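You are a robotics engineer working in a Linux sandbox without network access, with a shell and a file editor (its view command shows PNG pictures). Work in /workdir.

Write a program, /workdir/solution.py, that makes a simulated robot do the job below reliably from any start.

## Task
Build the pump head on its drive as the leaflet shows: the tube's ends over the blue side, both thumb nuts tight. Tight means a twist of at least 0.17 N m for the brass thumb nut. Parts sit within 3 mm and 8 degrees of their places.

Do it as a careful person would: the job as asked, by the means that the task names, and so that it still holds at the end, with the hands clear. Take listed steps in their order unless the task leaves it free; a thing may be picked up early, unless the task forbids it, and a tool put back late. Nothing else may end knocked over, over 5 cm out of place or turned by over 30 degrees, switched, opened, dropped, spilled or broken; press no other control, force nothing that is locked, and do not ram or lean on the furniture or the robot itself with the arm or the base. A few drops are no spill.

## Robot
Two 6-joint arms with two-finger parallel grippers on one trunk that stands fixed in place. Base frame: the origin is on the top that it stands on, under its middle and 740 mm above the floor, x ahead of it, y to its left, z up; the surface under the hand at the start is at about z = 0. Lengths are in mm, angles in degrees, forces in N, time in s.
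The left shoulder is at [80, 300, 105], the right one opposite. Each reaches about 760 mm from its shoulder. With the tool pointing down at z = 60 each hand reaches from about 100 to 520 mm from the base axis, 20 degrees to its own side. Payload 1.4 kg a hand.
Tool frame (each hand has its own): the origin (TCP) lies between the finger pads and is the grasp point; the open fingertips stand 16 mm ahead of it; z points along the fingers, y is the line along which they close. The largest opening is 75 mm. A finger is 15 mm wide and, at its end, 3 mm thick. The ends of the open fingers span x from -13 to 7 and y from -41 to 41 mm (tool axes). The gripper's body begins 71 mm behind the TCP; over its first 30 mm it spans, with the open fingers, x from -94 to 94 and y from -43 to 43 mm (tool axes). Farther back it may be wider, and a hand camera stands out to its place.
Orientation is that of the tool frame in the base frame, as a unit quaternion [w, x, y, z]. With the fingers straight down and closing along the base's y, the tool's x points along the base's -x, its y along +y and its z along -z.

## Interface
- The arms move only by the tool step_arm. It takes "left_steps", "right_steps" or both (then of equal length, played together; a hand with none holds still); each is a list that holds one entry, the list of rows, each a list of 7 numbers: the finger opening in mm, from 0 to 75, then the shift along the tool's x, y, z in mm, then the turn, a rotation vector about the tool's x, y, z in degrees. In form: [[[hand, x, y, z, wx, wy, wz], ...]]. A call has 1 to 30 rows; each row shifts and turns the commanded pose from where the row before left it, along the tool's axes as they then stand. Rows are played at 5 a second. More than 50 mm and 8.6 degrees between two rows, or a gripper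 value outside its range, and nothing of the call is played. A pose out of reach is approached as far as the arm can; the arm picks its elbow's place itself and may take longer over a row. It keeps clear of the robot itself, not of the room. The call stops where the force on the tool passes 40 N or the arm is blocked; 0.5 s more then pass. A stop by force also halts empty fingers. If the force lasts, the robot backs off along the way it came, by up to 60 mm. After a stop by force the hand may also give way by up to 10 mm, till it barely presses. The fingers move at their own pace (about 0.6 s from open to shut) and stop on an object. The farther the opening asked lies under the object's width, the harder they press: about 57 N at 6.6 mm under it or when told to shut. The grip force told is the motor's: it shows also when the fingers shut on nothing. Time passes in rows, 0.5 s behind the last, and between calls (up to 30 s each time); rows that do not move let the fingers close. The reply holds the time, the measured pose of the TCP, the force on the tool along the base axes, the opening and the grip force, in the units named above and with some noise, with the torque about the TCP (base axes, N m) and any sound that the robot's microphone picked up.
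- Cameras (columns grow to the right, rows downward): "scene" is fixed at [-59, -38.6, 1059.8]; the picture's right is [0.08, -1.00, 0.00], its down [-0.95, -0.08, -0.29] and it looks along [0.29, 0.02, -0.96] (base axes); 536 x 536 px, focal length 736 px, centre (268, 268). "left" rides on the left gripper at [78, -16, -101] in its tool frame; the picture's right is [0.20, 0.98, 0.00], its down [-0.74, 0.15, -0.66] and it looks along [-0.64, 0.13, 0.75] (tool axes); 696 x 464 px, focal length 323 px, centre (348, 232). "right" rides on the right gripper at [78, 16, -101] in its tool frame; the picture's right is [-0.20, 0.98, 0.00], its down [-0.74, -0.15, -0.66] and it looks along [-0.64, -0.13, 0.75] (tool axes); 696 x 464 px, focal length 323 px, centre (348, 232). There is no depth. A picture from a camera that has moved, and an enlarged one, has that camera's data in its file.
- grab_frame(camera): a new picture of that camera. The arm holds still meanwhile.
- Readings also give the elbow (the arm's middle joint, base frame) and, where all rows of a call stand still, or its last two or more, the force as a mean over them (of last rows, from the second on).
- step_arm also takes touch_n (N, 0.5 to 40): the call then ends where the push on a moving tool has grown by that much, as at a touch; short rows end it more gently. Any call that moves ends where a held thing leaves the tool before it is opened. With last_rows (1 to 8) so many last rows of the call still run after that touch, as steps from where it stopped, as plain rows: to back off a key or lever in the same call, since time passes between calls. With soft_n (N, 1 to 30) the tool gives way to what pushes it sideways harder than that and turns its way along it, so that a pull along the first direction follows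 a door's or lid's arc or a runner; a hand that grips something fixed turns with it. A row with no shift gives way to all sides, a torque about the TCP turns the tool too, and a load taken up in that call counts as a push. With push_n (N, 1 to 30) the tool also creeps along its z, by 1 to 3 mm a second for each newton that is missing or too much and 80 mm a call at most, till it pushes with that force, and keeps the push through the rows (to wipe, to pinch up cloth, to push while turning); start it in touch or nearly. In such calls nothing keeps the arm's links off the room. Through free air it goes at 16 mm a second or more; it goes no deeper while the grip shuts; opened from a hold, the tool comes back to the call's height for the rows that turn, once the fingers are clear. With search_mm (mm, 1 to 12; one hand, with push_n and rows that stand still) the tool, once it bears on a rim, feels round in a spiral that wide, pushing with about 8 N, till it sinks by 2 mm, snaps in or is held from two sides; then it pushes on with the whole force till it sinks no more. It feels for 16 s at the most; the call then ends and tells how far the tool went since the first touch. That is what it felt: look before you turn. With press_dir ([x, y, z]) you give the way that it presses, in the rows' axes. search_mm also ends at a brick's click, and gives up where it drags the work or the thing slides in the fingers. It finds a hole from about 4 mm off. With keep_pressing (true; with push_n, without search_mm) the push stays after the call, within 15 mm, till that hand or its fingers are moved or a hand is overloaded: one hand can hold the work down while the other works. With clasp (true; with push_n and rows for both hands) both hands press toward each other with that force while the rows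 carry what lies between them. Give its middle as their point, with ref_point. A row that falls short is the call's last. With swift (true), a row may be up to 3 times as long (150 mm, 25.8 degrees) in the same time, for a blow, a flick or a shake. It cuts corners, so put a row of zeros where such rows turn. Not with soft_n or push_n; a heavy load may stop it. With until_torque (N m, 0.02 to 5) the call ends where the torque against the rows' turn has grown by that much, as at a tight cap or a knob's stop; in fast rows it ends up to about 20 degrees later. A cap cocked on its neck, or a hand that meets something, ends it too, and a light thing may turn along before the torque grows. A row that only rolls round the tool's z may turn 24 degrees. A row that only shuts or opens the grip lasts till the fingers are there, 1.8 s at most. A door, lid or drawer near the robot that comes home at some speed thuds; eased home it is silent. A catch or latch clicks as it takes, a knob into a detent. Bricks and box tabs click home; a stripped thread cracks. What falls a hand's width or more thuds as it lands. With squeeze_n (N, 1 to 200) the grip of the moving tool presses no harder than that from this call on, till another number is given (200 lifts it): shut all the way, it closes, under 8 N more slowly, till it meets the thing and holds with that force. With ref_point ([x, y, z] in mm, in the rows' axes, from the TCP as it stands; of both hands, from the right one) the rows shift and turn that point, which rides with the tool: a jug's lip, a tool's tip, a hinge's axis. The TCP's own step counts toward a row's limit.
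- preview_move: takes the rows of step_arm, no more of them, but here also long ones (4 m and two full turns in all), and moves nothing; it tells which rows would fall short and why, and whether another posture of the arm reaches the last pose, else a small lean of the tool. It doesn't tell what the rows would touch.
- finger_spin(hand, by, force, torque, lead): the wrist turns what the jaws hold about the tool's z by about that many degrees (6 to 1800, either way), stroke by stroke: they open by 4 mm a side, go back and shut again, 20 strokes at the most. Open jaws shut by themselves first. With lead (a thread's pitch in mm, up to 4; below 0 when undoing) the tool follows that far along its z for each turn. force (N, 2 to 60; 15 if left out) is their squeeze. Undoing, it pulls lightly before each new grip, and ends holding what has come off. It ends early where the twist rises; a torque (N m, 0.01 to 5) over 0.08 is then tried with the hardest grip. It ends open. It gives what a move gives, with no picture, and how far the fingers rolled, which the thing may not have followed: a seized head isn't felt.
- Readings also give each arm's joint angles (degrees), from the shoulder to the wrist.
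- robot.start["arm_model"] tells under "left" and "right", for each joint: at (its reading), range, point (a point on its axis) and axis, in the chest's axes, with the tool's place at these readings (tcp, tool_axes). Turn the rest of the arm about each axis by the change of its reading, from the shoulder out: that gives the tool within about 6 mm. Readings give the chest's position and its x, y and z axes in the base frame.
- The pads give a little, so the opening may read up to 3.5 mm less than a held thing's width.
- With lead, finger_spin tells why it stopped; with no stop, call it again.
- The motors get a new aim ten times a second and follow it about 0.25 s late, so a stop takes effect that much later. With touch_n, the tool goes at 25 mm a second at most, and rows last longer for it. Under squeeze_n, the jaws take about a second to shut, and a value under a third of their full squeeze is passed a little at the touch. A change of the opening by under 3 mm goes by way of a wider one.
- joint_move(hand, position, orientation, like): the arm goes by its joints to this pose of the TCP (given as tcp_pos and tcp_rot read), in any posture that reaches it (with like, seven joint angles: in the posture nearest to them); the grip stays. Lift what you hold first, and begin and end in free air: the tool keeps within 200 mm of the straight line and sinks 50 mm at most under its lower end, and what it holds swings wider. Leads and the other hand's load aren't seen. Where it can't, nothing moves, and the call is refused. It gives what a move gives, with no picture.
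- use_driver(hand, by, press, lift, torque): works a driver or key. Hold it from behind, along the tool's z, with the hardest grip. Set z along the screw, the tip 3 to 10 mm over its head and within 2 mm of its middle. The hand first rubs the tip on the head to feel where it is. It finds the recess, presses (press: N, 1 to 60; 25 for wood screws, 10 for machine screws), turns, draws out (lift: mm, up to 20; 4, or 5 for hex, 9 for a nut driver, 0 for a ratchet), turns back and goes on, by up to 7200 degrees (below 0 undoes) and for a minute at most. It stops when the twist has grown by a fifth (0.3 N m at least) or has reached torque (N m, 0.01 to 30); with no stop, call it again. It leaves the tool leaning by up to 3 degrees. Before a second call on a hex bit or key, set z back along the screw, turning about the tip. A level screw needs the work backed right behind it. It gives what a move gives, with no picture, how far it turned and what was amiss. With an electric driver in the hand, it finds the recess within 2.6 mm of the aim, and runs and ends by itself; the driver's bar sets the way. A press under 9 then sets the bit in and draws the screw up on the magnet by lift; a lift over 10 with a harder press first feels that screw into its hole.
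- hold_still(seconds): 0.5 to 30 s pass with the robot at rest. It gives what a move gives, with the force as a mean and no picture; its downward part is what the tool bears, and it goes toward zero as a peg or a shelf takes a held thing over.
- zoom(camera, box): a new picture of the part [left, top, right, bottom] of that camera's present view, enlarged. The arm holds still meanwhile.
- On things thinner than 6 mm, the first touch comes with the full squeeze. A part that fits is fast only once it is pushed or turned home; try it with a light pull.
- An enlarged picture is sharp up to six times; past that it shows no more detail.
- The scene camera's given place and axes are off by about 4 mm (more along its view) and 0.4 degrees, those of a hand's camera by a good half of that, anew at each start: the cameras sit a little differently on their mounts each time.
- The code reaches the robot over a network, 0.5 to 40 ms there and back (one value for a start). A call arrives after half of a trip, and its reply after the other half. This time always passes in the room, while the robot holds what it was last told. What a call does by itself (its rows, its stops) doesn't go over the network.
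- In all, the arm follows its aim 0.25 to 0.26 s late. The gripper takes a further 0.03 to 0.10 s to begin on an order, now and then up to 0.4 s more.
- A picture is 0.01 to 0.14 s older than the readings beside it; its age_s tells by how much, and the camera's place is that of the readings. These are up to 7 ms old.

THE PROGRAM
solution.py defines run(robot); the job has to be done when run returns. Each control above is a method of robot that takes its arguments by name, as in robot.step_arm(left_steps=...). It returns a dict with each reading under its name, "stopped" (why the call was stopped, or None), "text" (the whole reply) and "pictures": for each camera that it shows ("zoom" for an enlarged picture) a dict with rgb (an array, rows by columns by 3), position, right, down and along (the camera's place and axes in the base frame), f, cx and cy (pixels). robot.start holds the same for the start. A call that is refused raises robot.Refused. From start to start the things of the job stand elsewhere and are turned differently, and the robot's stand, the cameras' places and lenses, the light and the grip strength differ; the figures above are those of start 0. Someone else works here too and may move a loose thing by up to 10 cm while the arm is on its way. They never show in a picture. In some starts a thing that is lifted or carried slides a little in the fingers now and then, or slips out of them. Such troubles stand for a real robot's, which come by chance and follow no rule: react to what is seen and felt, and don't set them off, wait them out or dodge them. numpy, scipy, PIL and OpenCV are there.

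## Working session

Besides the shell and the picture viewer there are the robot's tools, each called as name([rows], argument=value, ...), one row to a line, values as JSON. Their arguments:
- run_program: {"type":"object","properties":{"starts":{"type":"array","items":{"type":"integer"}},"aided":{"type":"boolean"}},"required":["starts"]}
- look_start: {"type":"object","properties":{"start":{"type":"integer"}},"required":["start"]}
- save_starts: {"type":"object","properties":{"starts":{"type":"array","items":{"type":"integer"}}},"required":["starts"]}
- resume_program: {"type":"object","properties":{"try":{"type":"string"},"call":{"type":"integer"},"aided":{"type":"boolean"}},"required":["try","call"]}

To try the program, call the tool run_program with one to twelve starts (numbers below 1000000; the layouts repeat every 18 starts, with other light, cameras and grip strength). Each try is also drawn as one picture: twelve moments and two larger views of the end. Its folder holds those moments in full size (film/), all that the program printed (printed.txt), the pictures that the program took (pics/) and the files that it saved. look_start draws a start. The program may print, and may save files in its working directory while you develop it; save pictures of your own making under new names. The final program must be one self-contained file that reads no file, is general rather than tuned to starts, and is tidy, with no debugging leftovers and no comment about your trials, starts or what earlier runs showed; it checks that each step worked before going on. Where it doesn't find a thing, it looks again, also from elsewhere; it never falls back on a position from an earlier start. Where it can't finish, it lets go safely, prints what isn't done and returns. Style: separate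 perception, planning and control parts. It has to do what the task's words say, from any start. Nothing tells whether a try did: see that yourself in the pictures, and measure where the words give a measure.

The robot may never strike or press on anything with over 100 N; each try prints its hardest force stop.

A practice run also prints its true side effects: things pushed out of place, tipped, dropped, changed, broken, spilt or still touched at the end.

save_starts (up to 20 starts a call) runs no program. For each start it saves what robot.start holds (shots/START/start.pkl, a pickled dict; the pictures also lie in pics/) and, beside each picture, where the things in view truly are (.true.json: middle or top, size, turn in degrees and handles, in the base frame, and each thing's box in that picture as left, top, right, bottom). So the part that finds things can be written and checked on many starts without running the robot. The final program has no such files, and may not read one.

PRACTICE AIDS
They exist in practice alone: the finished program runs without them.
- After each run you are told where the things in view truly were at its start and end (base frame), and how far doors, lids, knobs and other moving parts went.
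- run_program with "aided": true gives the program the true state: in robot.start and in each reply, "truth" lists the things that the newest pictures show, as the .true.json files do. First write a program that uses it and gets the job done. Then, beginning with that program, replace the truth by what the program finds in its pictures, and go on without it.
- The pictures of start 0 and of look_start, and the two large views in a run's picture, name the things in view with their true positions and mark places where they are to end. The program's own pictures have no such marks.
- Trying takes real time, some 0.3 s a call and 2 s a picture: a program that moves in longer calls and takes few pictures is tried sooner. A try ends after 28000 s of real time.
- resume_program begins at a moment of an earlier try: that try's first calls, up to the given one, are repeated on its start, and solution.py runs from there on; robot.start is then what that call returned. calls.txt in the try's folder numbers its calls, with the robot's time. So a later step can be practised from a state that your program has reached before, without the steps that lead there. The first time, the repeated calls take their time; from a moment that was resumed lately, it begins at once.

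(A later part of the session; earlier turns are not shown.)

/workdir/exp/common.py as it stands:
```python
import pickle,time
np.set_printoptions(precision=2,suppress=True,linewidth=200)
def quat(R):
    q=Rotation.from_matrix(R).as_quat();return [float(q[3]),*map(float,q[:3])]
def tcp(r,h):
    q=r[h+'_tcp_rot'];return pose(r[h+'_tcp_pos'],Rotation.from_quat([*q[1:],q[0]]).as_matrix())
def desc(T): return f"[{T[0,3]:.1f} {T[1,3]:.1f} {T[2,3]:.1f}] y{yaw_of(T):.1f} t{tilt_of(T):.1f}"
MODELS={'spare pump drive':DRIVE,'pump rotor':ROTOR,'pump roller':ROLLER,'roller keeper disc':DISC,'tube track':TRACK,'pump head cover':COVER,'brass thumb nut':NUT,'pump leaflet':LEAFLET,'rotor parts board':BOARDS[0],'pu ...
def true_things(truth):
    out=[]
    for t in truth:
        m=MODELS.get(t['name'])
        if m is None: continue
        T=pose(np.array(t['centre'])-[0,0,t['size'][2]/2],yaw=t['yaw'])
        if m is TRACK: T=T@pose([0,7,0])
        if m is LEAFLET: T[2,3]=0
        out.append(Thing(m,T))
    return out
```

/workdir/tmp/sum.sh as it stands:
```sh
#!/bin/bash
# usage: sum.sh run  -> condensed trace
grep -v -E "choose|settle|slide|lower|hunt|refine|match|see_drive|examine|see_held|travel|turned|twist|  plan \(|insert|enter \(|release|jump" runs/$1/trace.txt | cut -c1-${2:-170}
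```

```bash
cd /workdir; cat tmp/t5.py; cat tmp/dev.py; bash tmp/sum.sh 030_start59 200 | sed -n '1,200p' | awk '$1>=100' | head -40; grep -n -E "^ 13[0-9] " runs/030_start59/trace.txt | cut -c1-200 | tail -30
```

```text
# dry run of the planner on true layouts
__name__='x'
exec(open('/workdir/tmp/t2.py').read())
class Fake:
    def __init__(s,n): s.start=pickle.load(open(f'/workdir/shots/{n}/start.pkl','rb'))
    def grab_frame(s,camera): return s.start
def dry(n):
    J=Job(Fake(n));out=[];t0=time.time()
    for t in truth(n): J.bench.add(t)
    for m in PARTS:
        while len(J.bench.all(m))<CLUES[m].count:
            sp=free_spots(J.workers[0].space(other_at=Worker.PARKED),m,[J.workers[0].arm.kinematics.base],[])[0];J.bench.add(Thing(m,sp.frame()));out.append('+'+m.name)
    if n==14:
        t=[t for t in J.bench.all(ROLLER) if t.middle[0]>400][0];t.frame=pose(t.middle*[1,1,0],yaw=170)@pose([-8,0,9.5],rot([0,90,0]))
    for w in J.workers: w.arm.joints=w.PARKED
    J.spots=lambda part,workers:free_spots(workers[0].space(part,other_at=Worker.PARKED),part.model,[w.arm.kinematics.base for w in workers],[])
    for name,act,seat in itertools.islice(J.steps(),9):
        for _ in range(3):
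            try: w,p,place=J.plan(seat)
            except Setback as e: out.append(f'FAIL {e}');p=J.bench.loose(seat.model)[0];p.frame=seat.frame();p.mounted=True;break
            c,g=w.planner(p).choose(place);k=w.planner(p).turn_for(place,g)[0]
            lean=math.degrees(math.atan2(-g[2,0],-g[2,2]))
            s=f"{name[:3]}{w.arm.hand[0].upper()}{c:.0f}"+(f"/{lean:.0f}" if abs(lean)>12 else '')
            p.frame=place.frame(place.turns[k])
            if place is seat:
                p.mounted=True
                if name=='nuts':
                    w2=min(J.workers,key=lambda w:w.planner(p).twisting_grasp(seat)[0]);c,g2=w2.planner(p).twisting_grasp(seat)
                    s+=f"[{len(w.planner(p).stroke(seat,p.frame@g))} {w2.arm.hand[0]}{len(w2.planner(p).stroke(seat,seat.frame()@g2))}/{tilt_of(g2)-180:.0f}]"
                out.append(s);break
            out.append(s+f">({p.frame[0,3]:.0f},{p.frame[1,3]:.0f})")
    return f"{n} {time.time()-t0:.0f}s "+' '.join(out)
import multiprocessing as mp
if len(sys.argv)>1:
  import __main__;__main__.dry=dry;dry.__module__='__main__'
  with mp.get_context('fork').Pool(2) as p:
    for r in p.imap(dry,map(int,sys.argv[1:])): print(r,flush=True)
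import glob,json,time,sys
for f in sorted(glob.glob('/workdir/src/*.py')): exec(compile(open(f).read(),f,'exec'))
exec(open('/workdir/exp/common.py').read())
from PIL import Image
def load(path):
    p={k:np.array(v) if isinstance(v,list) else v for k,v in json.load(open(path+'.json')).items()}
    p['rgb']=np.array(Image.open(path+'.png').convert('RGB'));return p
def draw(view,items,k=1.0,im=None):
    if im is None: im=cv2.resize(np.clip(view.rgb,0,255).astype(np.uint8),None,fx=k,fy=k,interpolation=cv2.INTER_CUBIC)
    for model,frame,*scr in items:
        s=Samples(view,model,frame,scr[0] if scr else ())
        if not len(s.points): continue
        off,clear=find_edges(view,s,3.0)
        nz=max(0.12*view.scale(frame[:3,3]),0.8)*1.5
        for p,o,c in zip(s.pixels,off,clear):
            col=(0,255,0) if c>0.5 and abs(o)<nz else (255,0,255)
            cv2.circle(im,(int((p[0]*k-.5)*16),int((p[1]*k-.5)*16)),14,col,-1,cv2.LINE_AA,4)
    return im
def sheet(ims,cols,path,size=None):
    h=max(i.shape[0] for i in ims);w=max(i.shape[1] for i in ims)
    o=np.zeros((h*((len(ims)+cols-1)//cols),w*cols,3),np.uint8)
    for n,i in enumerate(ims): o[n//cols*h:n//cols*h+i.shape[0],n%cols*w:n%cols*w+i.shape[1]]=i
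    if size: o=cv2.resize(o,None,fx=size,fy=size,interpolation=cv2.INTER_AREA)
    Image.fromarray(o).save(path)
def desc(T): return f"{np.round(T[:3,3],2)} yaw {yaw_of(T):.1f} tilt {tilt_of(T):.2f}"
 102   133s     r see_loose -> roller[135.6 153.1 -0.0] y-0.0 t0.5
 116   153s       r see_work -> [-6.4 -4.4 60.0] y45.4 t1.0 lag [-0.4   0.84 -0.81 -0.49  0.33 -0.88] F [-1.5, -1.6, -1.5] T [0.03, 0.01, -0.03]
 122   160s       r see_work -> [2.9 0.5 26.4] y44.5 t0.4 lag [ 0.22  0.45  0.2  -0.44  0.2   0.26] F [0.0, -0.3, 0.1] T [0.03, -0.03, -0.03]
 132   172s       r see_work -> [0.0 -0.2 13.7] y45.1 t1.0 lag [ 0.08  1.16 -0.69  0.2   0.15 -0.01] F [-0.5, -0.7, -0.5] T [-0.02, 0.0, 0.04]
 138   178s     r see_placed -> roller[0.4 17.4 66.1] y-76.1 t0.2
 138   178s  mount (seat[16. -9.  8.])
 138   178s     SETBACK in plan the roller is out of reach
 138   178s  recover ()
 138   178s   l get_clear ()
 140   180s   r get_clear ()
 143   183s  locate_drive ()
 143   183s    withdraw ()
 145   187s  mount (seat[16. -9.  8.])
 145   187s     SETBACK in plan the roller is out of reach
 145   187s  recover ()
 145   187s   l get_clear ()
 147   190s   r get_clear ()
 149   191s  locate_drive ()
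 149   191s    withdraw ()
 150   191s  mount (seat[16. -9.  8.])
 150   191s     SETBACK in plan the roller is out of reach
 150   191s  recover ()
 150   191s   l get_clear ()
 152   194s   r get_clear ()
 154   196s  locate_drive ()
 154   196s    withdraw ()
 155   196s  mount (seat[16. -9.  8.])
 155   196s     SETBACK in plan the roller is out of reach
 155   196s  recover ()
 155   196s   l get_clear ()
 157   198s   r get_clear ()
 159   200s  locate_drive ()
 159   200s    withdraw ()
 160   200s  mount (seat[16. -9.  8.])
 160   200s     SETBACK in plan the roller is out of reach
 160   200s  recover ()
 160   200s   l get_clear ()
 162   202s   r get_clear ()
 164   204s  locate_drive ()
 164   204s    withdraw ()
250: 131   172s         refine drive s0.93 v0.8 pic131 moved [-0.4  0.   0.3 -0.  -0.  -0. ]
251: 131   172s       r see_drive -> bias [ 1.82 -2.08  3.59 -4.02  1.42  2.01]
252: 132   172s         refine roller s0.70 v0.6 pic132 moved [-0.2  0.1  0.1  0.1 -0.   0. ]
253: 132   172s         hunt roller s0.70 v0.6 pic132 moved [-0.3  0.1  0.2  0.   0.   0. ]
254: 132   172s         refine roller s0.66 v0.6 pic132 moved [ 4.8  0.  -3.8 -0.  -0.  -0. ]
255: 132   172s         refine roller s0.67 v0.6 pic132 moved [ 3.7  0.  -3.  -0.  -0.1 -0. ]
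256: 132   172s         refine roller s0.67 v0.6 pic132 moved [ 2.6  0.  -2.1 -0.  -0.1 -0. ]
257: 132   172s         refine roller s0.67 v0.6 pic132 moved [ 1.5  0.  -1.2 -0.  -0.1 -0. ]
258: 132   172s         refine roller s0.68 v0.6 pic132 moved [ 0.4  0.  -0.3 -0.  -0.1  0. ]
259: 132   172s         refine roller s0.68 v0.6 pic132 moved [-0.7  0.   0.7 -0.  -0.1 -0. ]
260: 132   172s         refine roller s0.69 v0.6 pic132 moved [-1.8  0.   1.6 -0.  -0.2  0. ]
261: 132   172s         refine roller s0.68 v0.6 pic132 moved [-3.   0.   2.5 -0.  -0.2 -0. ]
262: 132   172s         refine roller s0.68 v0.6 pic132 moved [-4.1  0.   3.4 -0.  -0.2 -0. ]
263: 132   172s       r see_held -> hold [ 5.05  0.   18.91] axis [-19.35   0.   -53.93] width 17.1
264: 132   172s         refine rotor s0.88 v0.2 pic132 moved [ 0.3  0.4 -0.   0.   0.  -0.5]
265: 132   172s       r see_work -> [0.0 -0.2 13.7] y45.1 t1.0 lag [ 0.08  1.16 -0.69  0.2   0.15 -0.01] F [-0.5, -0.7, -0.5] T [-0.02, 0.0, 0.04]
266: 133   174s     r slide -> miss [0.21 0.04 1.63] F [0.9, 3.0, 4.2] T [0.01, 0.0, 0.02]
267: 133   174s     r release ()
268: 136   178s       r slide -> miss [-1.05 -2.38 -4.8 ] F [-0.8, -0.2, -0.9] T [0.01, -0.01, 0.0]
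269: 137   178s       refine drive s0.88 v0.8 pic137 moved [-0.4 -0.6 -0.1 -0.1 -0.  -0.2]
270: 137   178s     r see_drive -> bias [ 1.88 -2.02  3.48 -3.92  1.34  1.89]
271: 138   178s       refine roller s0.79 v0.9 pic138 moved [ 0.   0.1  0.5  0.   0.2 -0. ]
272: 138   178s     r see_placed -> roller[0.4 17.4 66.1] y-76.1 t0.2
273: 138   178s  mount (seat[16. -9.  8.])
274: 138   178s    plan (seat[16. -9.  8.])
275: 138   178s     SETBACK in plan the roller is out of reach
276: 138   178s  recover ()
277: 138   178s   l get_clear ()
```

View /workdir/runs/030_start55/film.png

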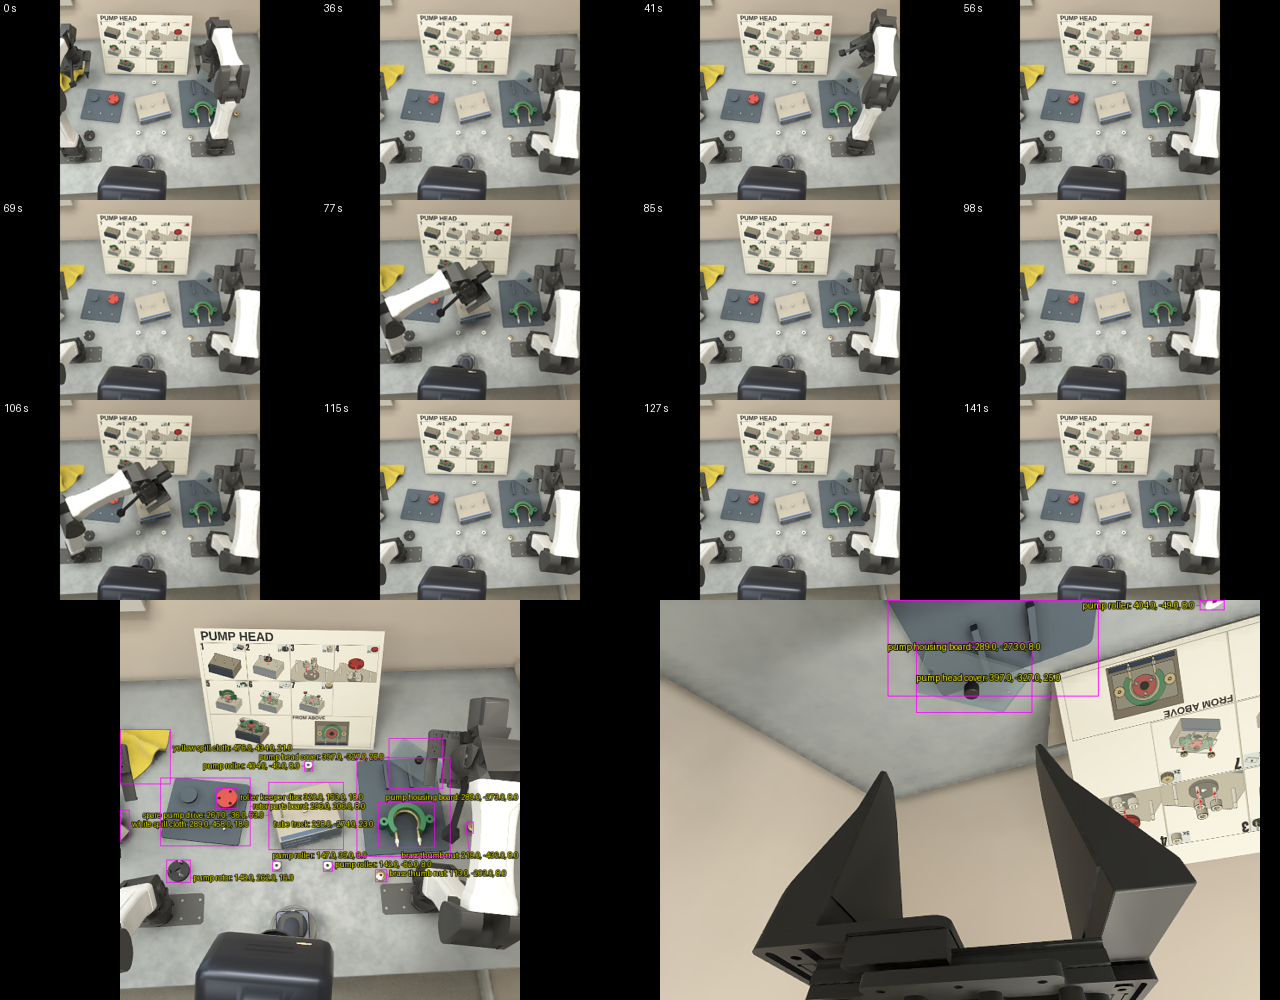

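```bash
cd /workdir; grep -E "examine|scan from" runs/030_start59/trace.txt | cut -c1-150 | head -30; echo; grep -E "plan ->" runs/030_start59/trace.txt | cut -c1-150; echo 66; awk '$1>=520 && $1<=570' runs/030_start66/trace.txt | grep -v -E "refine roller|choose" | cut -c1-190 | head -90
```

```text
  12     3s       examine leaflet s0.99 v0.8 [624.9 80.0 -3.4] y-88.8 t0.5
  12     3s       examine drive s0.96 v1.0 [296.9 64.5 -1.7] y99.2 t0.1
  12     3s       examine rotor board s0.74 v0.5 [333.6 306.4 0.5] y-87.2 t0.1
  12     3s       examine housing board s0.87 v1.0 [343.6 -167.1 -1.8] y-80.1 t0.1
  12     3s       examine track s0.93 v1.0 [291.0 -177.3 1.8] y-80.2 t0.9
  12     3s       examine disc s0.86 v1.0 [367.7 260.6 13.6] y12.7 t0.6
  12     3s       examine nut s0.97 v1.0 [286.4 -348.4 0.0] y-3.5 t1.1
  12     3s       examine nut s0.89 v1.0 [111.2 -183.8 -0.6] y8.4 t1.7
  12     3s       examine roller s0.87 v1.0 [196.3 19.5 0.0] y0.0 t0.9
  12     3s       examine roller s0.84 v1.0 [138.8 157.2 -0.0] y0.0 t0.8
  12     3s       examine roller s0.65 v0.9 [527.0 271.8 11.2] y91.9 t89.7
  12     3s       examine roller s0.63 v0.8 [536.5 -106.3 10.3] y-90.0 t88.1
  12     3s       examine roller s0.64 v0.8 [530.2 143.7 10.7] y90.0 t92.0
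  12     3s       examine rotor s0.91 v1.0 [193.5 255.0 -1.8] y5.9 t0.5
  12     3s       examine cover s0.87 v1.0 [443.7 -250.8 4.4] y87.3 t6.4
  12     3s     scan from [ -83.  181. 1044.] cpu 26 ((leaflet[624.9 80.0 -3.4] y-88.8 t0.5 drive[296.9 64.5 -1.7] y99.2 t0.1 housing board[343.6 -167
  19    33s       examine roller s0.79 v1.0 [209.5 393.6 -0.3] y0.0 t0.7
  19    33s       examine roller s0.84 v1.0 [347.5 520.4 14.7] y0.3 t91.0
  19    33s       examine roller s0.56 v1.0 [400.3 527.9 13.3] y121.5 t88.4
  19    33s     scan from [284. 229. 265.] cpu 1 ((roller[347.5 520.4 14.7] y0.3 t91.0) ())
 145   187s     examine drive s0.78 v1.0 [297.4 64.3 -2.7] y99.2 t0.1
 150   191s     examine drive s0.75 v1.0 [296.9 64.4 -1.4] y99.3 t0.2
 155   196s     examine drive s0.75 v1.0 [296.9 64.3 -1.5] y99.2 t0.1
 160   200s     examine drive s0.76 v1.0 [297.0 64.3 -1.8] y99.2 t0.2
 165   204s     examine drive s0.77 v1.0 [297.0 64.3 -1.8] y99.2 t0.2
 170   208s     examine drive s0.77 v1.0 [297.0 64.3 -1.8] y99.2 t0.2

  19    33s    plan -> (left rotor[193.5 255.0 -1.8] y5.9 t0.5 seat[ 0.  0. 58.]) cpu 30
  56    74s    plan -> (left roller[196.3 19.5 0.0] y0.0 t0.9 seat[ 0. 18.  8.]) cpu 32
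  94   123s    plan -> (right roller[138.8 157.2 -0.0] y0.0 t0.8 seat[-16.  -9.   8.]) cpu 35
66
 520   835s       refine nut s0.10 v1.0 pic520 moved [-0.3 -0.4 -0.4  1.  -0.7  0.5]
 520   835s       refine nut s0.13 v1.0 pic520 moved [ 0.5 -0.7 -0.1  0.5 -0.4  1.3]
 520   835s       refine nut s0.10 v1.0 pic520 moved [ 0.2 -0.8 -0.3  0.4 -0.2 -0.2]
 520   835s       refine nut s0.09 v1.0 pic520 moved [-0.2  0.2 -0.4  0.3 -0.7 -2. ]
 520   835s       hunt nut s0.93 v1.0 pic520 moved [ 0.4  3.6 -3.8  0.2  0.2 -0.3]
 522   838s     r settle -> miss [-0.57  0.44 -0.96] rot [-0.16 -0.6   0.03]
 523   839s     r slide -> miss [ 1.99 -0.73  1.36] F [0.1, -0.5, 0.2] T [0.04, -0.02, -0.01]
 523   839s     r lower -> 1.4
 525   842s     r slide -> miss [-2.54  1.81 -5.98] F [-0.8, -0.2, -0.9] T [0.04, -0.04, 0.03]
 526   842s       refine nut s0.87 v0.7 pic526 moved [ 0.8 -1.9  0.5  0.3  0.1  9.9]
 526   842s       refine nut s0.87 v0.7 pic526 moved [ 0.7 -1.9  0.5  0.3  0.1  5.5]
 526   842s       refine nut s0.87 v0.7 pic526 moved [ 0.6 -1.9  0.5  0.3  0.1  1. ]
 526   842s       refine nut s0.46 v0.7 pic526 moved [ 0.7 -0.8  0.9 -1.5 -1.3  2. ]
 526   842s     r see_held -> hold [ 5.7  -0.12 22.88] axis [-28.77   0.02 -49.56] width 23.0
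 526   842s   r start_nut (seat[54.  0. 97.])
 526   842s     r enter (seat[54.  0. 97.])
 527   849s       r travel -> q [ 38.  49.  31.  77.  70. -38.] at [446.  48. 148.]
 528   849s         hunt drive s0.85 v0.4 pic528 moved [ 1.7  5.   2.8  0.1  0.5 -0.6]
 528   849s       r see_drive -> bias [ 0.53 -5.9  11.28 -9.06  0.86  1.62]
 529   849s         refine nut s0.74 v0.7 pic529 moved [ 0.1  0.4  0.1 -0.3 -0.7 -7.4]
 529   849s         refine nut s0.93 v0.7 pic529 moved [-0.1 -0.1 -0.1  0.1  0.1  4.4]
 529   849s         refine nut s0.94 v0.7 pic529 moved [-0.1 -0.1 -0.1  0.   0.1 -0.1]
 529   849s         refine nut s0.94 v0.7 pic529 moved [-0.1 -0.1 -0.1  0.   0.1 -4.5]
 529   849s       r see_held -> hold [ 5.62 -0.15 23.  ] axis [-28.74   0.11 -49.57] width 23.0
 529   849s       r see_work -> [-0.8 -10.0 28.6] y-172.8 t2.6 lag [ 0.45  0.14  0.13 -0.29 -0.63 -0.16] F [-2.3, -1.3, -0.7] T [-0.02, 0.0, -0.03]
 530   851s       r slide -> miss [ 4.56 -4.53 -3.03] F [3.4, 3.0, 0.9] T [-0.03, -0.01, 0.05]
 533   855s       r settle -> miss [ 0.98 -1.93 -0.18] rot [-0.41 -0.04 -0.2 ]
 534   855s         refine drive s0.83 v0.5 pic534 moved [ 2.8  1.   2.2 -0.6 -0.  -0.4]
 534   855s       r see_drive -> bias [  0.24  -7.79  15.31 -11.19   0.05   1.15]
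 535   855s         refine nut s0.50 v0.7 pic535 moved [ 0.9  0.8  0.4  1.  -2.2 -0.2]
 535   855s         refine nut s0.95 v0.7 pic535 moved [-0.   0.  -0.  -0.  -0.1  4.4]
 535   855s         refine nut s0.95 v0.7 pic535 moved [ 0.   0.  -0.  -0.  -0.1  0. ]
 535   855s         refine nut s0.93 v0.7 pic535 moved [ 0.   0.  -0.  -0.1 -0.1 -4.4]
 535   855s       r see_held -> hold [ 5.63 -0.16 23.01] axis [-28.77   0.05 -49.56] width 23.0
 535   855s       r see_work -> [-2.6 -3.4 8.5] y-172.3 t0.3 lag [1.07 0.42 1.27 1.33 0.   0.37] F [-2.3, -2.5, -0.2] T [0.08, -0.05, -0.03]
 542   867s       r settle -> miss [ 2.99  1.85 -3.57] rot [-0.25  0.03  0.01]
 545   870s         refine drive s0.31 v0.4 pic545 moved [ 2.4  4.5 -1.2  1.4  1.5 -1.2]
 545   870s         hunt drive s0.80 v0.4 pic545 moved [ 3.7  1.3  1.8 -0.1 -0.1 -0.1]
 545   870s       r see_drive -> bias [  0.18 -10.14  20.12 -13.52  -0.1    1.02]
 546   870s         refine nut s0.96 v0.7 pic546 moved [-0.1 -0.1  0.1 -0.7  0.7 -8.6]
 546   870s         refine nut s0.96 v0.7 pic546 moved [-0.1 -0.1  0.1 -0.5  0.9  4.7]
 546   870s         refine nut s0.96 v0.7 pic546 moved [-0.1 -0.1  0.1 -0.5  0.9  0.3]
 546   870s         refine nut s0.96 v0.7 pic546 moved [-0.1 -0.1  0.1 -0.5  0.9 -4.2]
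 546   870s       r see_held -> hold [ 5.37 -0.21 23.02] axis [-27.95   0.37 -50.02] width 23.0
 546   870s       r see_work -> [0.9 0.3 5.5] y-172.0 t0.2 lag [ 0.65 -0.01  8.17 -2.5  -0.24  0.4 ] F [0.5, -1.6, 11.0] T [-0.16, 0.14, 0.08]
 546   870s     SETBACK in twist a pose is out of reach
 546   870s  recover ()
 546   870s   l get_clear ()
 548   873s   r get_clear ()
 549   873s     >> step_arm ['time: 873.4', 'right hand out of reach, approached as far as the arm can: row 1 (row 1: joint 4 at its end (1 is at the shoulder); short by 21.0 mm and 3.0 degr
 550   875s     r slide -> miss [ -8.87  -6.89 -43.28] F [-0.7, -1.8, -4.9] T [-0.05, 0.12, 0.03]
 551   875s   r put_down ((spot[110.0 0.0 0.0] y0.0 t0.0 spot[185.0 0.0 0.0] y0.0 t0.0 spot[260.0 0.0 0.0] y0.0 t0.0))
 552   879s     r travel -> q [ 80.   2. 112.  43.  89.   1.] at [104. -17.  42.]
 553   880s     r slide -> miss [-4.21 -4.17 -3.59] F [-0.3, 0.4, 0.7] T [-0.03, 0.0, 0.0]
 554   882s     r slide -> miss [-4.66 -3.76 -3.01] F [0.4, -0.3, 0.3] T [-0.05, 0.04, 0.01]
 554   882s     r release ()
 557   886s       r slide -> miss [ -3.87  -6.22 -11.05] F [-0.5, -1.1, -1.6] T [0.04, -0.05, 0.01]
 557   886s  locate_drive ()
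 557   886s    withdraw ()
 558   890s     r travel -> q [ -5. -26.  99.  84.  93.   2.] at [ 229. -321.  177.]
 559   890s     examine drive s0.90 v0.9 [394.0 39.5 -4.1] y21.9 t0.4
 559   890s  fasten (seat[54.  0. 97.])
 559   890s    plan (seat[54.  0. 97.])
 559   890s      search ((nut) 16)
 569   890s       scan from [  97.   27. 1084.] cpu 0 (() ())
 570   895s       l travel -> q [-10.  19.  70.  84.  90.  55.] at [416. 337. 178.]
```

```bash
cd /workdir; cat src/e_find.py
```

```text
# ---------------------------------------------------------------- perception: finding things on the table

class Clue:
    """How a kind of thing shows from afar: a patch of some colour at some height, set off from a ring around it.

    A fit is sought within reach of the patch, in turns a step apart, and is believed if it scores over sure.
    """

    def __init__(self, count, look, height, patch, surround, least, reach, step, sure):
        self.count, self.look, self.height, self.patch, self.surround = count, np.float32(look), height, patch, surround
        self.least, self.reach, self.step, self.sure = least, reach, step, sure


CLUES = {DRIVE: Clue(1, (1.1, 0.2, -1.0), DECK, (0, 50), (95, 115), 0.05, 30, 4, 0.65),
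         BOARDS[1]: Clue(1, (-1.0, -0.3, 0.8), 6, (0, 95), None, 0.1, 60, 3, 0.66),
         BOARDS[0]: Clue(1, (-1.0, -0.3, 0.8), 6, (0, 75), None, 0.1, 60, 3, 0.66),
         TRACK: Clue(1, GREEN, 30, (25, 50), (70, 90), 0.05, 25, 6, 0.6),
         DISC: Clue(1, RED, 16, (0, 22), (34, 44), 0.15, 12, 15, 0.6),
         NUT: Clue(2, (0.3, 0.7, -1.0), 14, (0, 11), (18, 28), 0.14, 8, 9, 0.79),
         ROLLER: Clue(3, LIGHT, 16, (3.5, 9), (12, 22), 0.14, 7, 20, 0.79),
         ROTOR: Clue(1, (0, -0.2, -0.8), 10, (0, 22), (32, 42), 0.15, 14, 12, 0.66),
         COVER: Clue(1, DARK, 24, (0, 8), (17, 25), 0.25, 10, 4, 0.62)}


def table_grid(xs, ys, cell, z):
    return np.stack(np.meshgrid(np.arange(*xs, cell), np.arange(*ys, cell), [z]), -1)[:, :, 0]


def in_sight(view, points, border=2.0):
    """Which points a view shows steeply enough to tell where they are."""
    rays = points - view.eye
    return view.contains(view.project(points), border) & ((rays ** 2).sum(-1) * math.radians(view.doubt) < -45 * rays[..., 2])


def commonest(colours):
    """The commonest among logarithmic colours that are neither dark nor far from grey."""
    tints = colours - colours.mean(1, keepdims=True)
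    light = colours.mean(1) > np.percentile(colours.mean(1), 80) - 0.5
    centre = np.zeros(3)
    for width in (0.06, 0.04, 0.03, 0.02):
        weights = light * np.exp(-(((tints - centre) / width) ** 2).sum(1) / 2) + 1e-12
        centre = np.average(tints, 0, weights)
    return np.average(colours, 0, weights)


class TableMap:
    """A view laid out flat on the table, as the logarithm of each colour over the table's own."""

    CELL = 2.0

    def __init__(self, view, screens):
        self.view = view
        self.points = table_grid((-140, 700), (-690, 690), self.CELL, 15.0)
        self.shown = in_sight(view, self.points)
        for screen in screens:
            self.blank(screen)
        self.colours = np.log(view.sample(view.project(self.points), 1.0).clip(0) + 12)
        if self.shown[::3, ::3].any():
            self.colours -= commonest(self.colours[::3, ::3][self.shown[::3, ::3]])

    def blank(self, screen):
        """Leaves out what a screen hides."""
        coarse = self.points[1::3, 1::3]
        hidden = screened(coarse.reshape(-1, 3), self.view.eye, [screen], 3.0).reshape(coarse.shape[:2])
        self.shown &= ~hidden.repeat(3, 0).repeat(3, 1)

    def mean_over(self, values, radii, sector=(0, 360)):
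        """The mean of the shown values over a part of a ring around each cell, and the share of it that is shown."""
        n = int(radii[1] / self.CELL) + 1
        x, y = np.mgrid[-n:n + 1, -n:n + 1] * self.CELL
        kernel = np.float32((np.hypot(x, y) >= radii[0]) & (np.hypot(x, y) < radii[1])
                            & ((np.degrees(np.arctan2(y, x)) - sector[0]) % 360 < sector[1]))
        total, share = (cv2.filter2D(np.float32(v * self.shown), -1, kernel / kernel.sum()) for v in (values, 1))
        return total / np.maximum(share, 0.05), share

    def spots(self, clue):
        """Places that answer to a clue, the best first."""
        values = self.colours @ clue.look
        answer, share = self.mean_over(values, clue.patch)
        if clue.surround:
            sides = np.sort([self.mean_over(values, clue.surround, (start, 45))[0] for start in range(0, 360, 45)], 0)
            answer = answer - sides[-2]
        answer = answer * np.clip(share * 2.5 - 1, 0, 1)
        size = int(clue.patch[1] / self.CELL) | 1
        peaks = (answer == cv2.dilate(answer, np.ones((size, size)))) & (answer > clue.least)
        return self.view.on_level(self.view.project(self.points[peaks][np.argsort(-answer[peaks])]), clue.height)

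    def clutter(self):
        """Points on whatever is not bare table."""
        grey = self.colours.mean(-1)
        odd = self.shown & ((np.ptp(self.colours, axis=-1) > 0.16) | (grey > 0.28))
        return self.points[::4, ::4][cv2.erode(np.uint8(odd), np.ones((5, 5)))[::4, ::4] > 0]


def rests(model, place):
    """The poses in which a model may rest at a place."""
    poses = [pose(place, yaw=yaw) for yaw in np.arange(0, max(model.period, 1), CLUES[model].step)]
    if model in (ROLLER, NUT):
        lying = pose([-model.height / 2, 0, model.radius], rot([0, 90, 0]))
        poses += [pose(place, yaw=yaw) @ lying for yaw in range(0, 360, 15)]
    return poses


def footing(view, model, spot, things):
    """The place on the table or on a board at which a model rests if its patch shows at a spot."""
    height, floor = CLUES[model].height, 0.0
    for level in (6.0, 14.0) if model in PARTS else ():
        under = view.on_level(view.project(spot), level + height - 4) * [1, 1, 0] + UP * (level - 1)
        if any(thing.model in BOARDS and thing.distance(under) < 0 for thing in things):
            floor = level
    return view.on_level(view.project(spot), height + floor) * [1, 1, 0] + UP * floor


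def examine(view, model, poses, reach, screens):
    """Fits a model that rests near one of the poses; what is hidden of it counts against the fit."""
    places = np.array([frame[:3, 3] for frame in poses])
    crop = view.cropped(np.vstack([places, places + UP * model.height]), model.radius * 1.3 + reach + 10,
                        25 / model.radius ** 0.7)
    may_tilt = model in (ROTOR, DISC, TRACK, COVER)
    tilt = 8.0 if may_tilt else 5.0 if model in PARTS else view.doubt
    spread = [6, 6, 2 + 2 * view.doubt, tilt, tilt, 8]
    fit = hunt(crop, model, poses, reach, spread, screens, 0.8, 0.45, rounds=3 * may_tilt)
    if reach > 20:
        level = pose(view.on_level(view.project(fit.frame[:3, 3]), poses[0][2, 3]), yaw=yaw_of(fit.frame))
        fit = max(fit, match(crop, model, variants(level, view, (-3, 0, 3)), min(reach / 3, 20), spread, screens))
    return Fit(fit.frame, fit.score * min(fit.share / 0.6, 1), fit.share)


def find_leaflet(view, screens):
    """The leaflet stands somewhere on the far side of the table and faces the robot."""
    poses = [pose([x, y, 0], yaw=yaw) for x in range(500, 720, 50) for y in range(-350, 351, 50) for yaw in range(-114, -65, 4)]
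    fit = examine(view, LEAFLET, poses, 45, screens)
    return [Thing(LEAFLET, fit.frame)] if fit.score > 0.7 else []


def candidates(table, model, things, screens):
    """Fits of a model at the places that answer to its clue, as (fit, model)."""
    clue, view = CLUES[model], table.view
    spots = table.spots(clue)[:missing(model, things) + (7 if clue.surround else 2)] if missing(model, things) else []
    places = [footing(view, model, spot, things) for spot in spots]
    return [(examine(view, model, rests(model, place), clue.reach, screens), model) for place in places]


def missing(model, things):
    return max(CLUES[model].count - sum(thing.model is model for thing in things), 0)


def scan(view, known, screens, shunned=()):
    """Finds in a view the things that are neither known nor shunned; gives the sure ones and the doubtful ones."""
    things = known + ([] if any(thing.model is LEAFLET for thing in known) else find_leaflet(view, screens))
    screens = screens + [thing.screen for thing in things if thing.model not in BOARDS]
    table, doubtful = TableMap(view, screens), []
    for rivals in ((DRIVE,), BOARDS, (TRACK,), (DISC,), (NUT,), (ROLLER,), (ROTOR,), (COVER,)):
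        found = [candidate for model in rivals for candidate in candidates(table, model, things, screens)]
        for fit, model in sorted(found, key=first, reverse=True):
            thing = Thing(model, fit.frame)
            if not missing(model, things) or any(thing.may_be(other, view) for other in [*things, *doubtful, *shunned]):
                continue
            if fit.score > CLUES[model].sure:
                things.append(thing)
                if model not in BOARDS:
                    screens.append(thing.screen)
                    table.blank(thing.screen)
            elif fit.score > CLUES[model].sure - 0.15:
                doubtful.append(thing)
    return things[len(known):], doubtful
```

```bash
cd /workdir; F='refine|choose|settle|slide|lower|see_drive|see_held|turned|  plan \(|insert|enter \(|release|jump|get_clear|withdraw'; echo 56; awk '$1>=186 && $1<=345' runs/030_start56/trace.txt | grep -v -E "$F" | cut -c1-175 | head -120
```

```text
56
 187   237s       l see_work -> [0.6 0.5 1.9] y119.9 t1.2 lag [-0.    1.02 -0.35  0.11 -0.16  0.1 ] F [-0.9, 1.4, 1.5] T [-0.04, -0.01, -0.05]
 193   242s     l see_placed -> disc[-0.7 0.8 81.8] y120.0 t0.1
 193   242s  mount (seat[ 0.  0. 58.])
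 193   242s    plan -> (right track[-2.3 -118.5 0.2] y-71.0 t0.2 seat[ 0.  0. 58.]) cpu 53
 194   245s   l travel -> q [ -9. -28. 100.  81.  89.  -1.] at [242. 331. 239.]
 194   245s   r meet_drive ()
 195   249s     r travel -> q [58. 42. 33. 85. 90.  0.] at [306.  89. 182.]
 196   249s       match fingertips s0.91 v1.0 pic196 moved [ 1.5 -0.1 -2.6 -0.  -0.   0. ]
 197   249s       hunt drive s0.76 v0.9 pic197 moved [ 5.8 -1.4  5.4 -1.1 -0.4  0.8]
 198   249s   r pick (track[-2.3 -118.5 0.2] y-71.0 t0.2 seat[ 0.  0. 58.])
 199   254s     r travel -> q [ 89. -29. 133.  55.  67. -46.] at [ 31. -93. 109.]
 200   254s       hunt track s0.92 v0.7 pic200 moved [-9.1  1.6 16.7 -0.3  0.4  0.6]
 201   254s     r see_loose -> track[-5.7 -108.3 4.0] y-70.3 t0.4
 210   265s       hunt track s0.71 v0.7 pic210 moved [ 2.   0.6  0.7 -1.  -0.2  3.1]
 210   265s       SETBACK in travel there is no free way
 210   265s  recover ()
 215   270s   r put_down ((spot[425.0 -360.0 0.0] y0.0 t0.0 spot[125.0 75.0 0.0] y0.0 t0.0 spot[230.0 -360.0 0.0] y0.0 t0.0))
 215   270s     SETBACK in travel there is no free way
 215   270s  recover ()
 219   273s   r put_down ((spot[425.0 -360.0 0.0] y0.0 t0.0 spot[125.0 75.0 0.0] y0.0 t0.0 spot[230.0 -360.0 0.0] y0.0 t0.0))
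 219   273s     SETBACK in travel there is no free way
 219   273s  recover ()
 223   277s   r put_down ((spot[425.0 -360.0 0.0] y0.0 t0.0 spot[125.0 75.0 0.0] y0.0 t0.0 spot[230.0 -360.0 0.0] y0.0 t0.0))
 223   277s     SETBACK in travel there is no free way
 223   277s  recover ()
 227   280s   r put_down ((spot[425.0 -360.0 0.0] y0.0 t0.0 spot[125.0 75.0 0.0] y0.0 t0.0 spot[230.0 -360.0 0.0] y0.0 t0.0))
 228   283s     !! stopped step_arm stopped in row 10 (right hand): the held thing left the tool; the commanded pose is now the measured one
 228   283s     SETBACK in travel the right arm was stopped on its way: stopped in row 10 (right hand): the held thing left the tool; the commanded pose is now the measured on
 228   283s  recover ()
 232   287s  locate_drive ()
 233   291s     r travel -> q [ -7. -28. 100.  82.  91.   0.] at [ 240. -326.  243.]
 234   291s     examine drive s0.93 v1.0 [343.8 147.4 -3.6] y155.5 t0.4
 234   291s  mount (seat[ 0.  0. 58.])
 234   291s      search ((track) 16)
 244   291s         examine track s0.87 v1.0 [240.1 29.0 5.2] y143.2 t10.5
 244   291s       scan from [  31.   93. 1084.] cpu 4 ((track[240.1 29.0 5.2] y143.2 t10.5) ())
 244   291s    plan -> (left track[240.1 29.0 5.2] y143.2 t10.5 seat[ 0.  0. 58.]) cpu 63
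 244   291s   l meet_drive ()
 245   298s     l travel -> q [28.  7. 81. 84. 90.  0.] at [311. 165. 188.]
 246   298s       match fingertips s0.86 v1.0 pic246 moved [-0.5  0.1  0.9 -0.  -0.  -0. ]
 247   298s       hunt drive s0.90 v0.9 pic247 moved [-1.3 10.2  0.3  3.2  0.9  1.1]
 248   298s   l pick (track[240.1 29.0 5.2] y143.2 t10.5 seat[ 0.  0. 58.])
 249   302s     l travel -> q [ 68.   7. 104.  59.  93. -17.] at [196.  29.  92.]
 250   302s       hunt track s0.85 v0.9 pic250 moved [ 2.6  2.3 17.6 -9.   3.9 -0.1]
 251   302s       match housing board s0.71 v0.4 pic250 moved [ 0.3 -7.1 -5.5  0.1 -1.4 -2.1]
 251   302s       match cover s0.81 v0.4 pic250 moved [ 6.4  1.6 -5.   0.1  0.   0.5]
 251   302s     l see_loose -> track[238.1 29.7 9.3] y143.9 t17.6
 261   315s       hunt track s0.67 v0.8 pic261 moved [ 0.9 -0.2  0.7 -0.4 -0.  -1. ]
 262   317s       l travel -> q [ 36.   8.  85.  81.  84. -36.] at [306. 137. 167.]
 263   317s         hunt drive s0.96 v0.7 pic263 moved [ 0.9  1.4  0.4  0.  -0.3  0. ]
 264   317s         hunt track s0.66 v0.8 pic264 moved [ 0.1  0.  -0.  -0.1 -0.  -0.1]
 264   317s       l see_work -> [0.6 -0.3 69.4] y0.3 t0.5 lag [-0.33  0.2   0.59 -0.53 -0.21 -0.75] F [0.5, -0.2, 0.2] T [0.03, 0.06, -0.02]
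 268   321s         hunt track s0.68 v0.8 pic268 moved [ 0.4 -0.3  0.5 -0.4 -0.2 -0. ]
 268   321s       l see_work -> [-0.2 1.4 48.8] y0.1 t1.0 lag [ 0.33  0.19  0.98 -0.47  0.63  0.22] F [0.8, -1.2, 2.0] T [-0.02, -0.08, 0.01]
 276   331s         hunt track s0.68 v0.8 pic276 moved [ 0.1  0.   0.1  0.1 -0.1 -0.1]
 276   331s       l see_work -> [1.5 -0.5 36.3] y-0.1 t3.3 lag [ 0.25  0.34 -0.09 -0.49  0.39  0.21] F [0.0, 0.0, -1.2] T [0.02, 0.07, -0.02]
 282   338s       hunt track s0.73 v0.9 pic282 moved [ 0.3 -0.4  6.4  1.6  1.7  0.3]
 282   338s     l see_placed -> track[-0.2 0.0 64.4] y0.3 t2.3
 282   338s     l press (seat[ 0.  0. 58.] 6)
 283   341s       l travel -> q [ 35.  11.  89.  79.  86. -78.] at [342. 148. 141.]
 284   341s         hunt drive s0.96 v0.5 pic284 moved [-0.7 -1.4 -0.8 -0.1  0.4 -0. ]
 292   351s     l see_placed -> track[-0.3 -0.2 65.0] y-0.1 t2.4
 292   351s     l press (seat[ 0.  0. 58.] 6)
 293   352s       l travel -> q [ 35.  11.  89.  79.  87. -78.] at [344. 149. 143.]
 294   352s         hunt drive s0.94 v0.5 pic294 moved [-0.1 -0.2 -0.3 -0.   0.   0.1]
 301   360s     l see_placed -> track[-0.3 -0.2 64.9] y-0.0 t2.6
 301   360s     l press (seat[ 0.  0. 58.] 8)
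 302   361s       l travel -> q [ 35.  10.  89.  79.  88. -78.] at [344. 149. 143.]
 303   361s         hunt drive s0.96 v0.5 pic303 moved [-0.3 -0.2 -0.3 -0.  -0.1 -0. ]
 311   371s     l see_placed -> track[-0.2 -0.4 65.1] y0.1 t2.0
 311   371s     l press (seat[ 0.  0. 58.] 4)
 312   372s       l travel -> q [ 35.  10.  89.  79.  88. -78.] at [344. 149. 143.]
 313   372s         hunt drive s0.96 v0.5 pic313 moved [-0.3  0.3 -0.4  0.1  0.1 -0. ]
 321   382s     l see_placed -> track[-0.2 -0.1 64.5] y-0.2 t2.5
 321   382s     l press (seat[ 0.  0. 58.] 10)
 322   383s       l travel -> q [ 35.  11.  89.  79.  87. -78.] at [343. 147. 141.]
 323   383s         hunt drive s0.95 v0.5 pic323 moved [-0.4 -0.   0.1 -0.2  0.  -0. ]
 331   392s     l see_placed -> track[-0.3 -0.2 64.5] y-0.0 t2.4
 331   392s     l press (seat[ 0.  0. 58.] 16)
 332   393s       l travel -> q [ 35.  11.  89.  79.  87. -78.] at [345. 148. 143.]
 333   393s         hunt drive s0.95 v0.5 pic333 moved [-0.2 -0.2 -0.5  0.   0.   0. ]
 339   401s     l see_placed -> track[-0.3 -0.0 64.2] y-0.1 t2.7
 339   401s  recover ()
 343   405s  locate_drive ()
 344   409s     l travel -> q [ -8. -28. 100.  81.  90.  -0.] at [238. 330. 238.]
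 345   409s     examine drive s0.95 v0.6 [343.2 147.2 -1.2] y155.4 t0.1
 345   409s  mount (seat[ 0.  0. 58.])
 345   409s    plan -> (left track[344.1 147.3 64.2] y155.4 t2.7 seat[ 0.  0. 58.]) cpu 70
 345   409s   l meet_drive ()
```

```bash
cd /workdir; sed -n 1,135p src/c_models.py; awk '$1>=345 && $1<=400' runs/030_start56/trace.txt | grep -E "see_work|see_placed|press|mount|see_held" | cut -c1-175 | head -20
```

```text
DECK = 58.0
STUD_TOP = DECK + 46
STUDS = [(-54.0, 0.0), (54.0, 0.0)]
PINS = [tuple(p[:2]) for p in around(18.0, 0, start=90, end=450, count=3)]


def triangle(radius, z):
    return around(radius, z, start=90, end=450, count=3)


def drive_model():
    edges = polygon(rectangle(-70, 70, -57.1, -47.1, DECK + 0.1), BLUE, 1.5)
    corners = np.array(rectangle(-70.5, 70.5, -55.4, 55.4, DECK - 4.5))
    for a, b in zip(corners, np.roll(corners, -1, 0)):
        edges.append(Outline(a, b, 4.5, ANY, facing=np.cross(unit(b - a), UP) + UP, step=3.0))
        edges.append(Outline(a, [*a[:2], 8], 4.5, ANY, 0.5, facing=np.sign(a * [1, 1, 0]), step=3.0))
    for centre in STUDS:
        edges += [upright(3, DECK + 4, STUD_TOP - 2, ANY, centre, step=1.5), ring(2.05, STUD_TOP, ANY, centre, 0.3)]
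    edges += polygon(triangle(6.9, DECK + 7.5), ANY, 0.3, trim=1.5)
    body = np.vstack([block((-74.5, 74.5), (-59.5, 59.5), (0, DECK - 4)), block((-71, 71), (-56, 56), (0, DECK))])
    shaft = np.vstack([triangle(7.5, DECK), triangle(6.5, DECK + 7)])
    return Model("drive", [body, shaft] + [cylinder(3, DECK, STUD_TOP - 1, c, 8) for c in STUDS], edges)


def rotor_model():
    edges = [ring(25, 7.6, ANY), ring(25, 0.5, DARK), upright(25, 0.5, 7.5, DARK)]
    edges += polygon(triangle(8.66, 8), ANY, step=1.0)
    for centre in PINS:
        edges += [upright(3, 10, 28, ANY, centre, step=1.5), ring(1.8, 31, ANY, centre, 0.4)]
    return Model("rotor", [cylinder(25, 0, 7.7)] + [cylinder(3, 8, 29.5, c, 8) for c in PINS], edges, 120.0, 31.0)


def roller_model():
    edges = [ring(9.53, 15.4, ANY, weight=0.8, step=1.0), ring(9.0, 16, ANY, step=1.0),
             ring(9.53, 0.55, ANY, weight=0.5, step=1.0), upright(9.53, 1, 15, ANY, step=1.0),
             ring(3.28, 14.8, ANY, weight=0.8, step=0.7, sunk=1.0), ring(4.35, 16, ANY, weight=0.5, step=0.7)]
    return Model("roller", [np.vstack([cylinder(9.5, 0, 15.4), around(9.0, 16)])], edges, 0.0)


def disc_model():
    edges = [ring(25, 7.5, RED), ring(25, 0.45, RED), upright(25, 0.5, 7.5, RED)]
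    for centre in PINS:
        edges += [ring(3.4, 7, ANY, centre, sunk=1.3), ring(4.45, 8, ANY, centre, 0.4)]
    return Model("disc", [cylinder(25, 0, 7.6)], edges, 120.0, 8.0)


def track_model():
    arc = dict(start=-40.0, end=220.0)
    edges = [ring(44.6, 34, ANY, **arc), ring(32.5, 34, ANY, **arc), ring(44.6, 0, GREEN, weight=0.5, **arc)]
    for angle in arc.values():
        a, b = (around(r, 34, start=angle, end=angle, count=1)[0] for r in (33.5, 43.5))
        edges.append(line(a, b, (0, -1, 0), ANY))
    for centre in STUDS:
        edges += [ring(10, 34, ANY, centre), ring(3.4, 34, DARK, centre), upright(10, 1, 33, ANY, centre, 0.5)]
    steps = np.linspace(*arc.values(), 14)
    pieces = [np.vstack([around(r, z, start=a, end=b, count=2) for r in (33, 44.6) for z in (0, 34)])
              for a, b in zip(steps, steps[1:])]
    pieces += [cylinder(10, 0, 34, c, 12) for c in STUDS]
    pieces += [block((x - 4, x + 4), (-59, -22), (12, 20)) for x in (-27, 27)]
    return Model("track", pieces, edges)


def cover_model():
    edges = [side for z in (0, 5) for side in polygon(rectangle(-66, 66, -40, 40, z), ANY, step=3.0, trim=5)]
    edges += [ring(10, 21.5, ANY, step=1.5), ring(10, 11, DARK, step=1.5), upright(10, 11, 21.5, DARK)]
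    edges += [ring(3.5, 5, ANY, centre, 0.5) for centre in STUDS]
    return Model("cover", [block((-66, 66), (-40, 40), (0, 5)), cylinder(10, 10, 22)], edges, 180.0, 23.0)


def nut_model():
    edges = [knurl(11.4, 12.5, 15, ANY), knurl(11.4, 12.5, 4, ANY, 0.5), ring(3.3, 15, ANY, weight=0.4, step=0.7)]
    return Model("nut", [cylinder(11.8, 4, 15), cylinder(7, 0, 4, count=8)], edges, 18.0)


def board_model(name, x, y, pieces, edges):
    edges = edges + polygon(rectangle(-x, x, -y, y, 6), ANY, 0.5, step=5.0, trim=10)
    edges += polygon(rectangle(-x, x, -y, y, 0), DARK, step=5.0, trim=10)
    return Model(name, [block((-x, x), (-y, y), (0, 6))] + pieces, edges)


def rotor_board_model():
    stands, pegs = [(-48, 33), (48, 33)], [(-55, -43), (0, -43), (55, -43)]
    return board_model("rotor board", 95, 80, [cylinder(20, 6, 14, c, 12) for c in stands]
                       + [cylinder(3, 6, 15, c, 6) for c in pegs],
                       [ring(20, 14, ANY, c, 0.3, step=5.0) for c in stands] + [ring(2.5, 15, LIGHT, c, 0.2) for c in pegs])


def housing_board_model():
    return board_model("housing board", 100, 125, [block((x - 4, x + 4), (40, 110), (6, 16)) for x in (-30, 30)],
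                       [side for x in (-30, 30) for side in polygon(rectangle(x - 4, x + 4, 40, 110, 16), ANY, 0.3, 4.0)])


def leaflet_model():
    corners = np.array([[-210, -96, 0], [210, -96, 0], [210, 50, 265], [-210, 50, 265]], float)
    edges = [line(a, b, a + b - 2 * corners.mean(0), look, step=6.0)
             for a, b, look in zip(corners, np.roll(corners, -1, 0), (LIGHT, ANY, ANY, ANY))]
    return Model("leaflet", [np.vstack([corners, block((-210, 210), (96,), (0,))])], edges)


def fingertips_model():
    edges = []
    for s in (1, -1):
        y = 37.5 * s
        edges += [line((6, y, 16), (-3.3, y, 16), UP, DARK, step=0.8), line((-5.3, y, 14.9), (-22.3, y, -5), (-1, 0, 0), DARK),
                  line((7, y + 0.5 * s, 16), (7, y + 2.3 * s, 16), UP, DARK),
                  line((7, y + 2.97 * s, 14.9), (7, y + 6.26 * s, -4.9), (0, s, 0), DARK, step=1.5)]
    return Model("fingertips", [block((-30, -29), (-1, 1), (-70, -69))], edges, height=1.0)


FINGERTIPS, BOARDS = fingertips_model(), (rotor_board_model(), housing_board_model())
DRIVE, ROTOR, ROLLER, DISC = drive_model(), rotor_model(), roller_model(), disc_model()
TRACK, COVER, NUT = track_model(), cover_model(), nut_model()
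DRIVE_WITH_TRACK = Model("drive", DRIVE.solid.pieces + [piece + UP * DECK for piece in TRACK.solid.pieces],
                         DRIVE.edges + [Raised(edge, DECK, 0.7) for edge in TRACK.edges], height=DRIVE.height)
PARTS = (ROTOR, ROLLER, DISC, TRACK, COVER, NUT)
KNOB = Solid(COVER.solid.pieces[1:])
LEAFLET = leaflet_model()


def finger_pieces(side, opening):
    """A finger as stacked wedges; each level is its z, how far it reaches back along x, and its thickness."""
    levels = [(16, -4.5, 2.9), (-6, -23.5, 6.6), (-35, -52, 20), (-50, -98, 26), (-70, -98, 26)]
    rims = [block((back, 7), (side * opening / 2, side * (opening / 2 + thick)), (z,)) for z, back, thick in levels]
    return [np.vstack(pair) for pair in zip(rims, rims[1:])]


@functools.lru_cache(maxsize=None)
def hand_solid(opening):
    return Solid(finger_pieces(1, opening) + finger_pieces(-1, opening)
                 + [block((-94, 7), (-43, 43), (-86, -60)), cylinder(30, -200, -86, (-44, 0), 8)])


class Thing:
 345   409s  mount (seat[ 0.  0. 58.])
 363   428s     l see_held -> hold [ 5.57 38.54 46.06] axis [ -7.01  -0.98 -56.86] width 12.3
 366   429s       l see_held -> hold [ 5.55 38.52 46.09] axis [ -6.99  -1.01 -56.86] width 12.3
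 366   429s       l see_work -> [-0.6 -0.7 61.8] y0.2 t0.8 lag [ 0.29 -0.27 -0.59  0.33  0.18 -0.05] F [-0.8, -0.4, -2.4] T [0.01, 0.02, 0.05]
 372   436s       l see_held -> hold [ 5.54 38.52 46.04] axis [ -6.98  -0.98 -56.86] width 12.3
 372   436s       l see_work -> [1.4 -1.3 46.8] y0.3 t0.6 lag [ 0.39  0.52 -0.41  0.18  0.75  0.3 ] F [-0.9, 1.6, -0.3] T [0.0, 0.05, -0.01]
 381   447s       l see_held -> hold [ 5.68 38.36 45.99] axis [ -7.09  -0.91 -56.85] width 12.3
 381   447s       l see_work -> [0.9 -0.4 37.8] y0.5 t2.7 lag [ 0.66  0.57 -0.42 -0.36  0.73  0.22] F [-0.4, 0.6, -1.6] T [-0.03, 0.04, 0.0]
 387   454s     l see_placed -> track[0.2 -0.2 58.3] y0.5 t0.5
 387   454s  mount (seat[ 0.  0. 92.])
```

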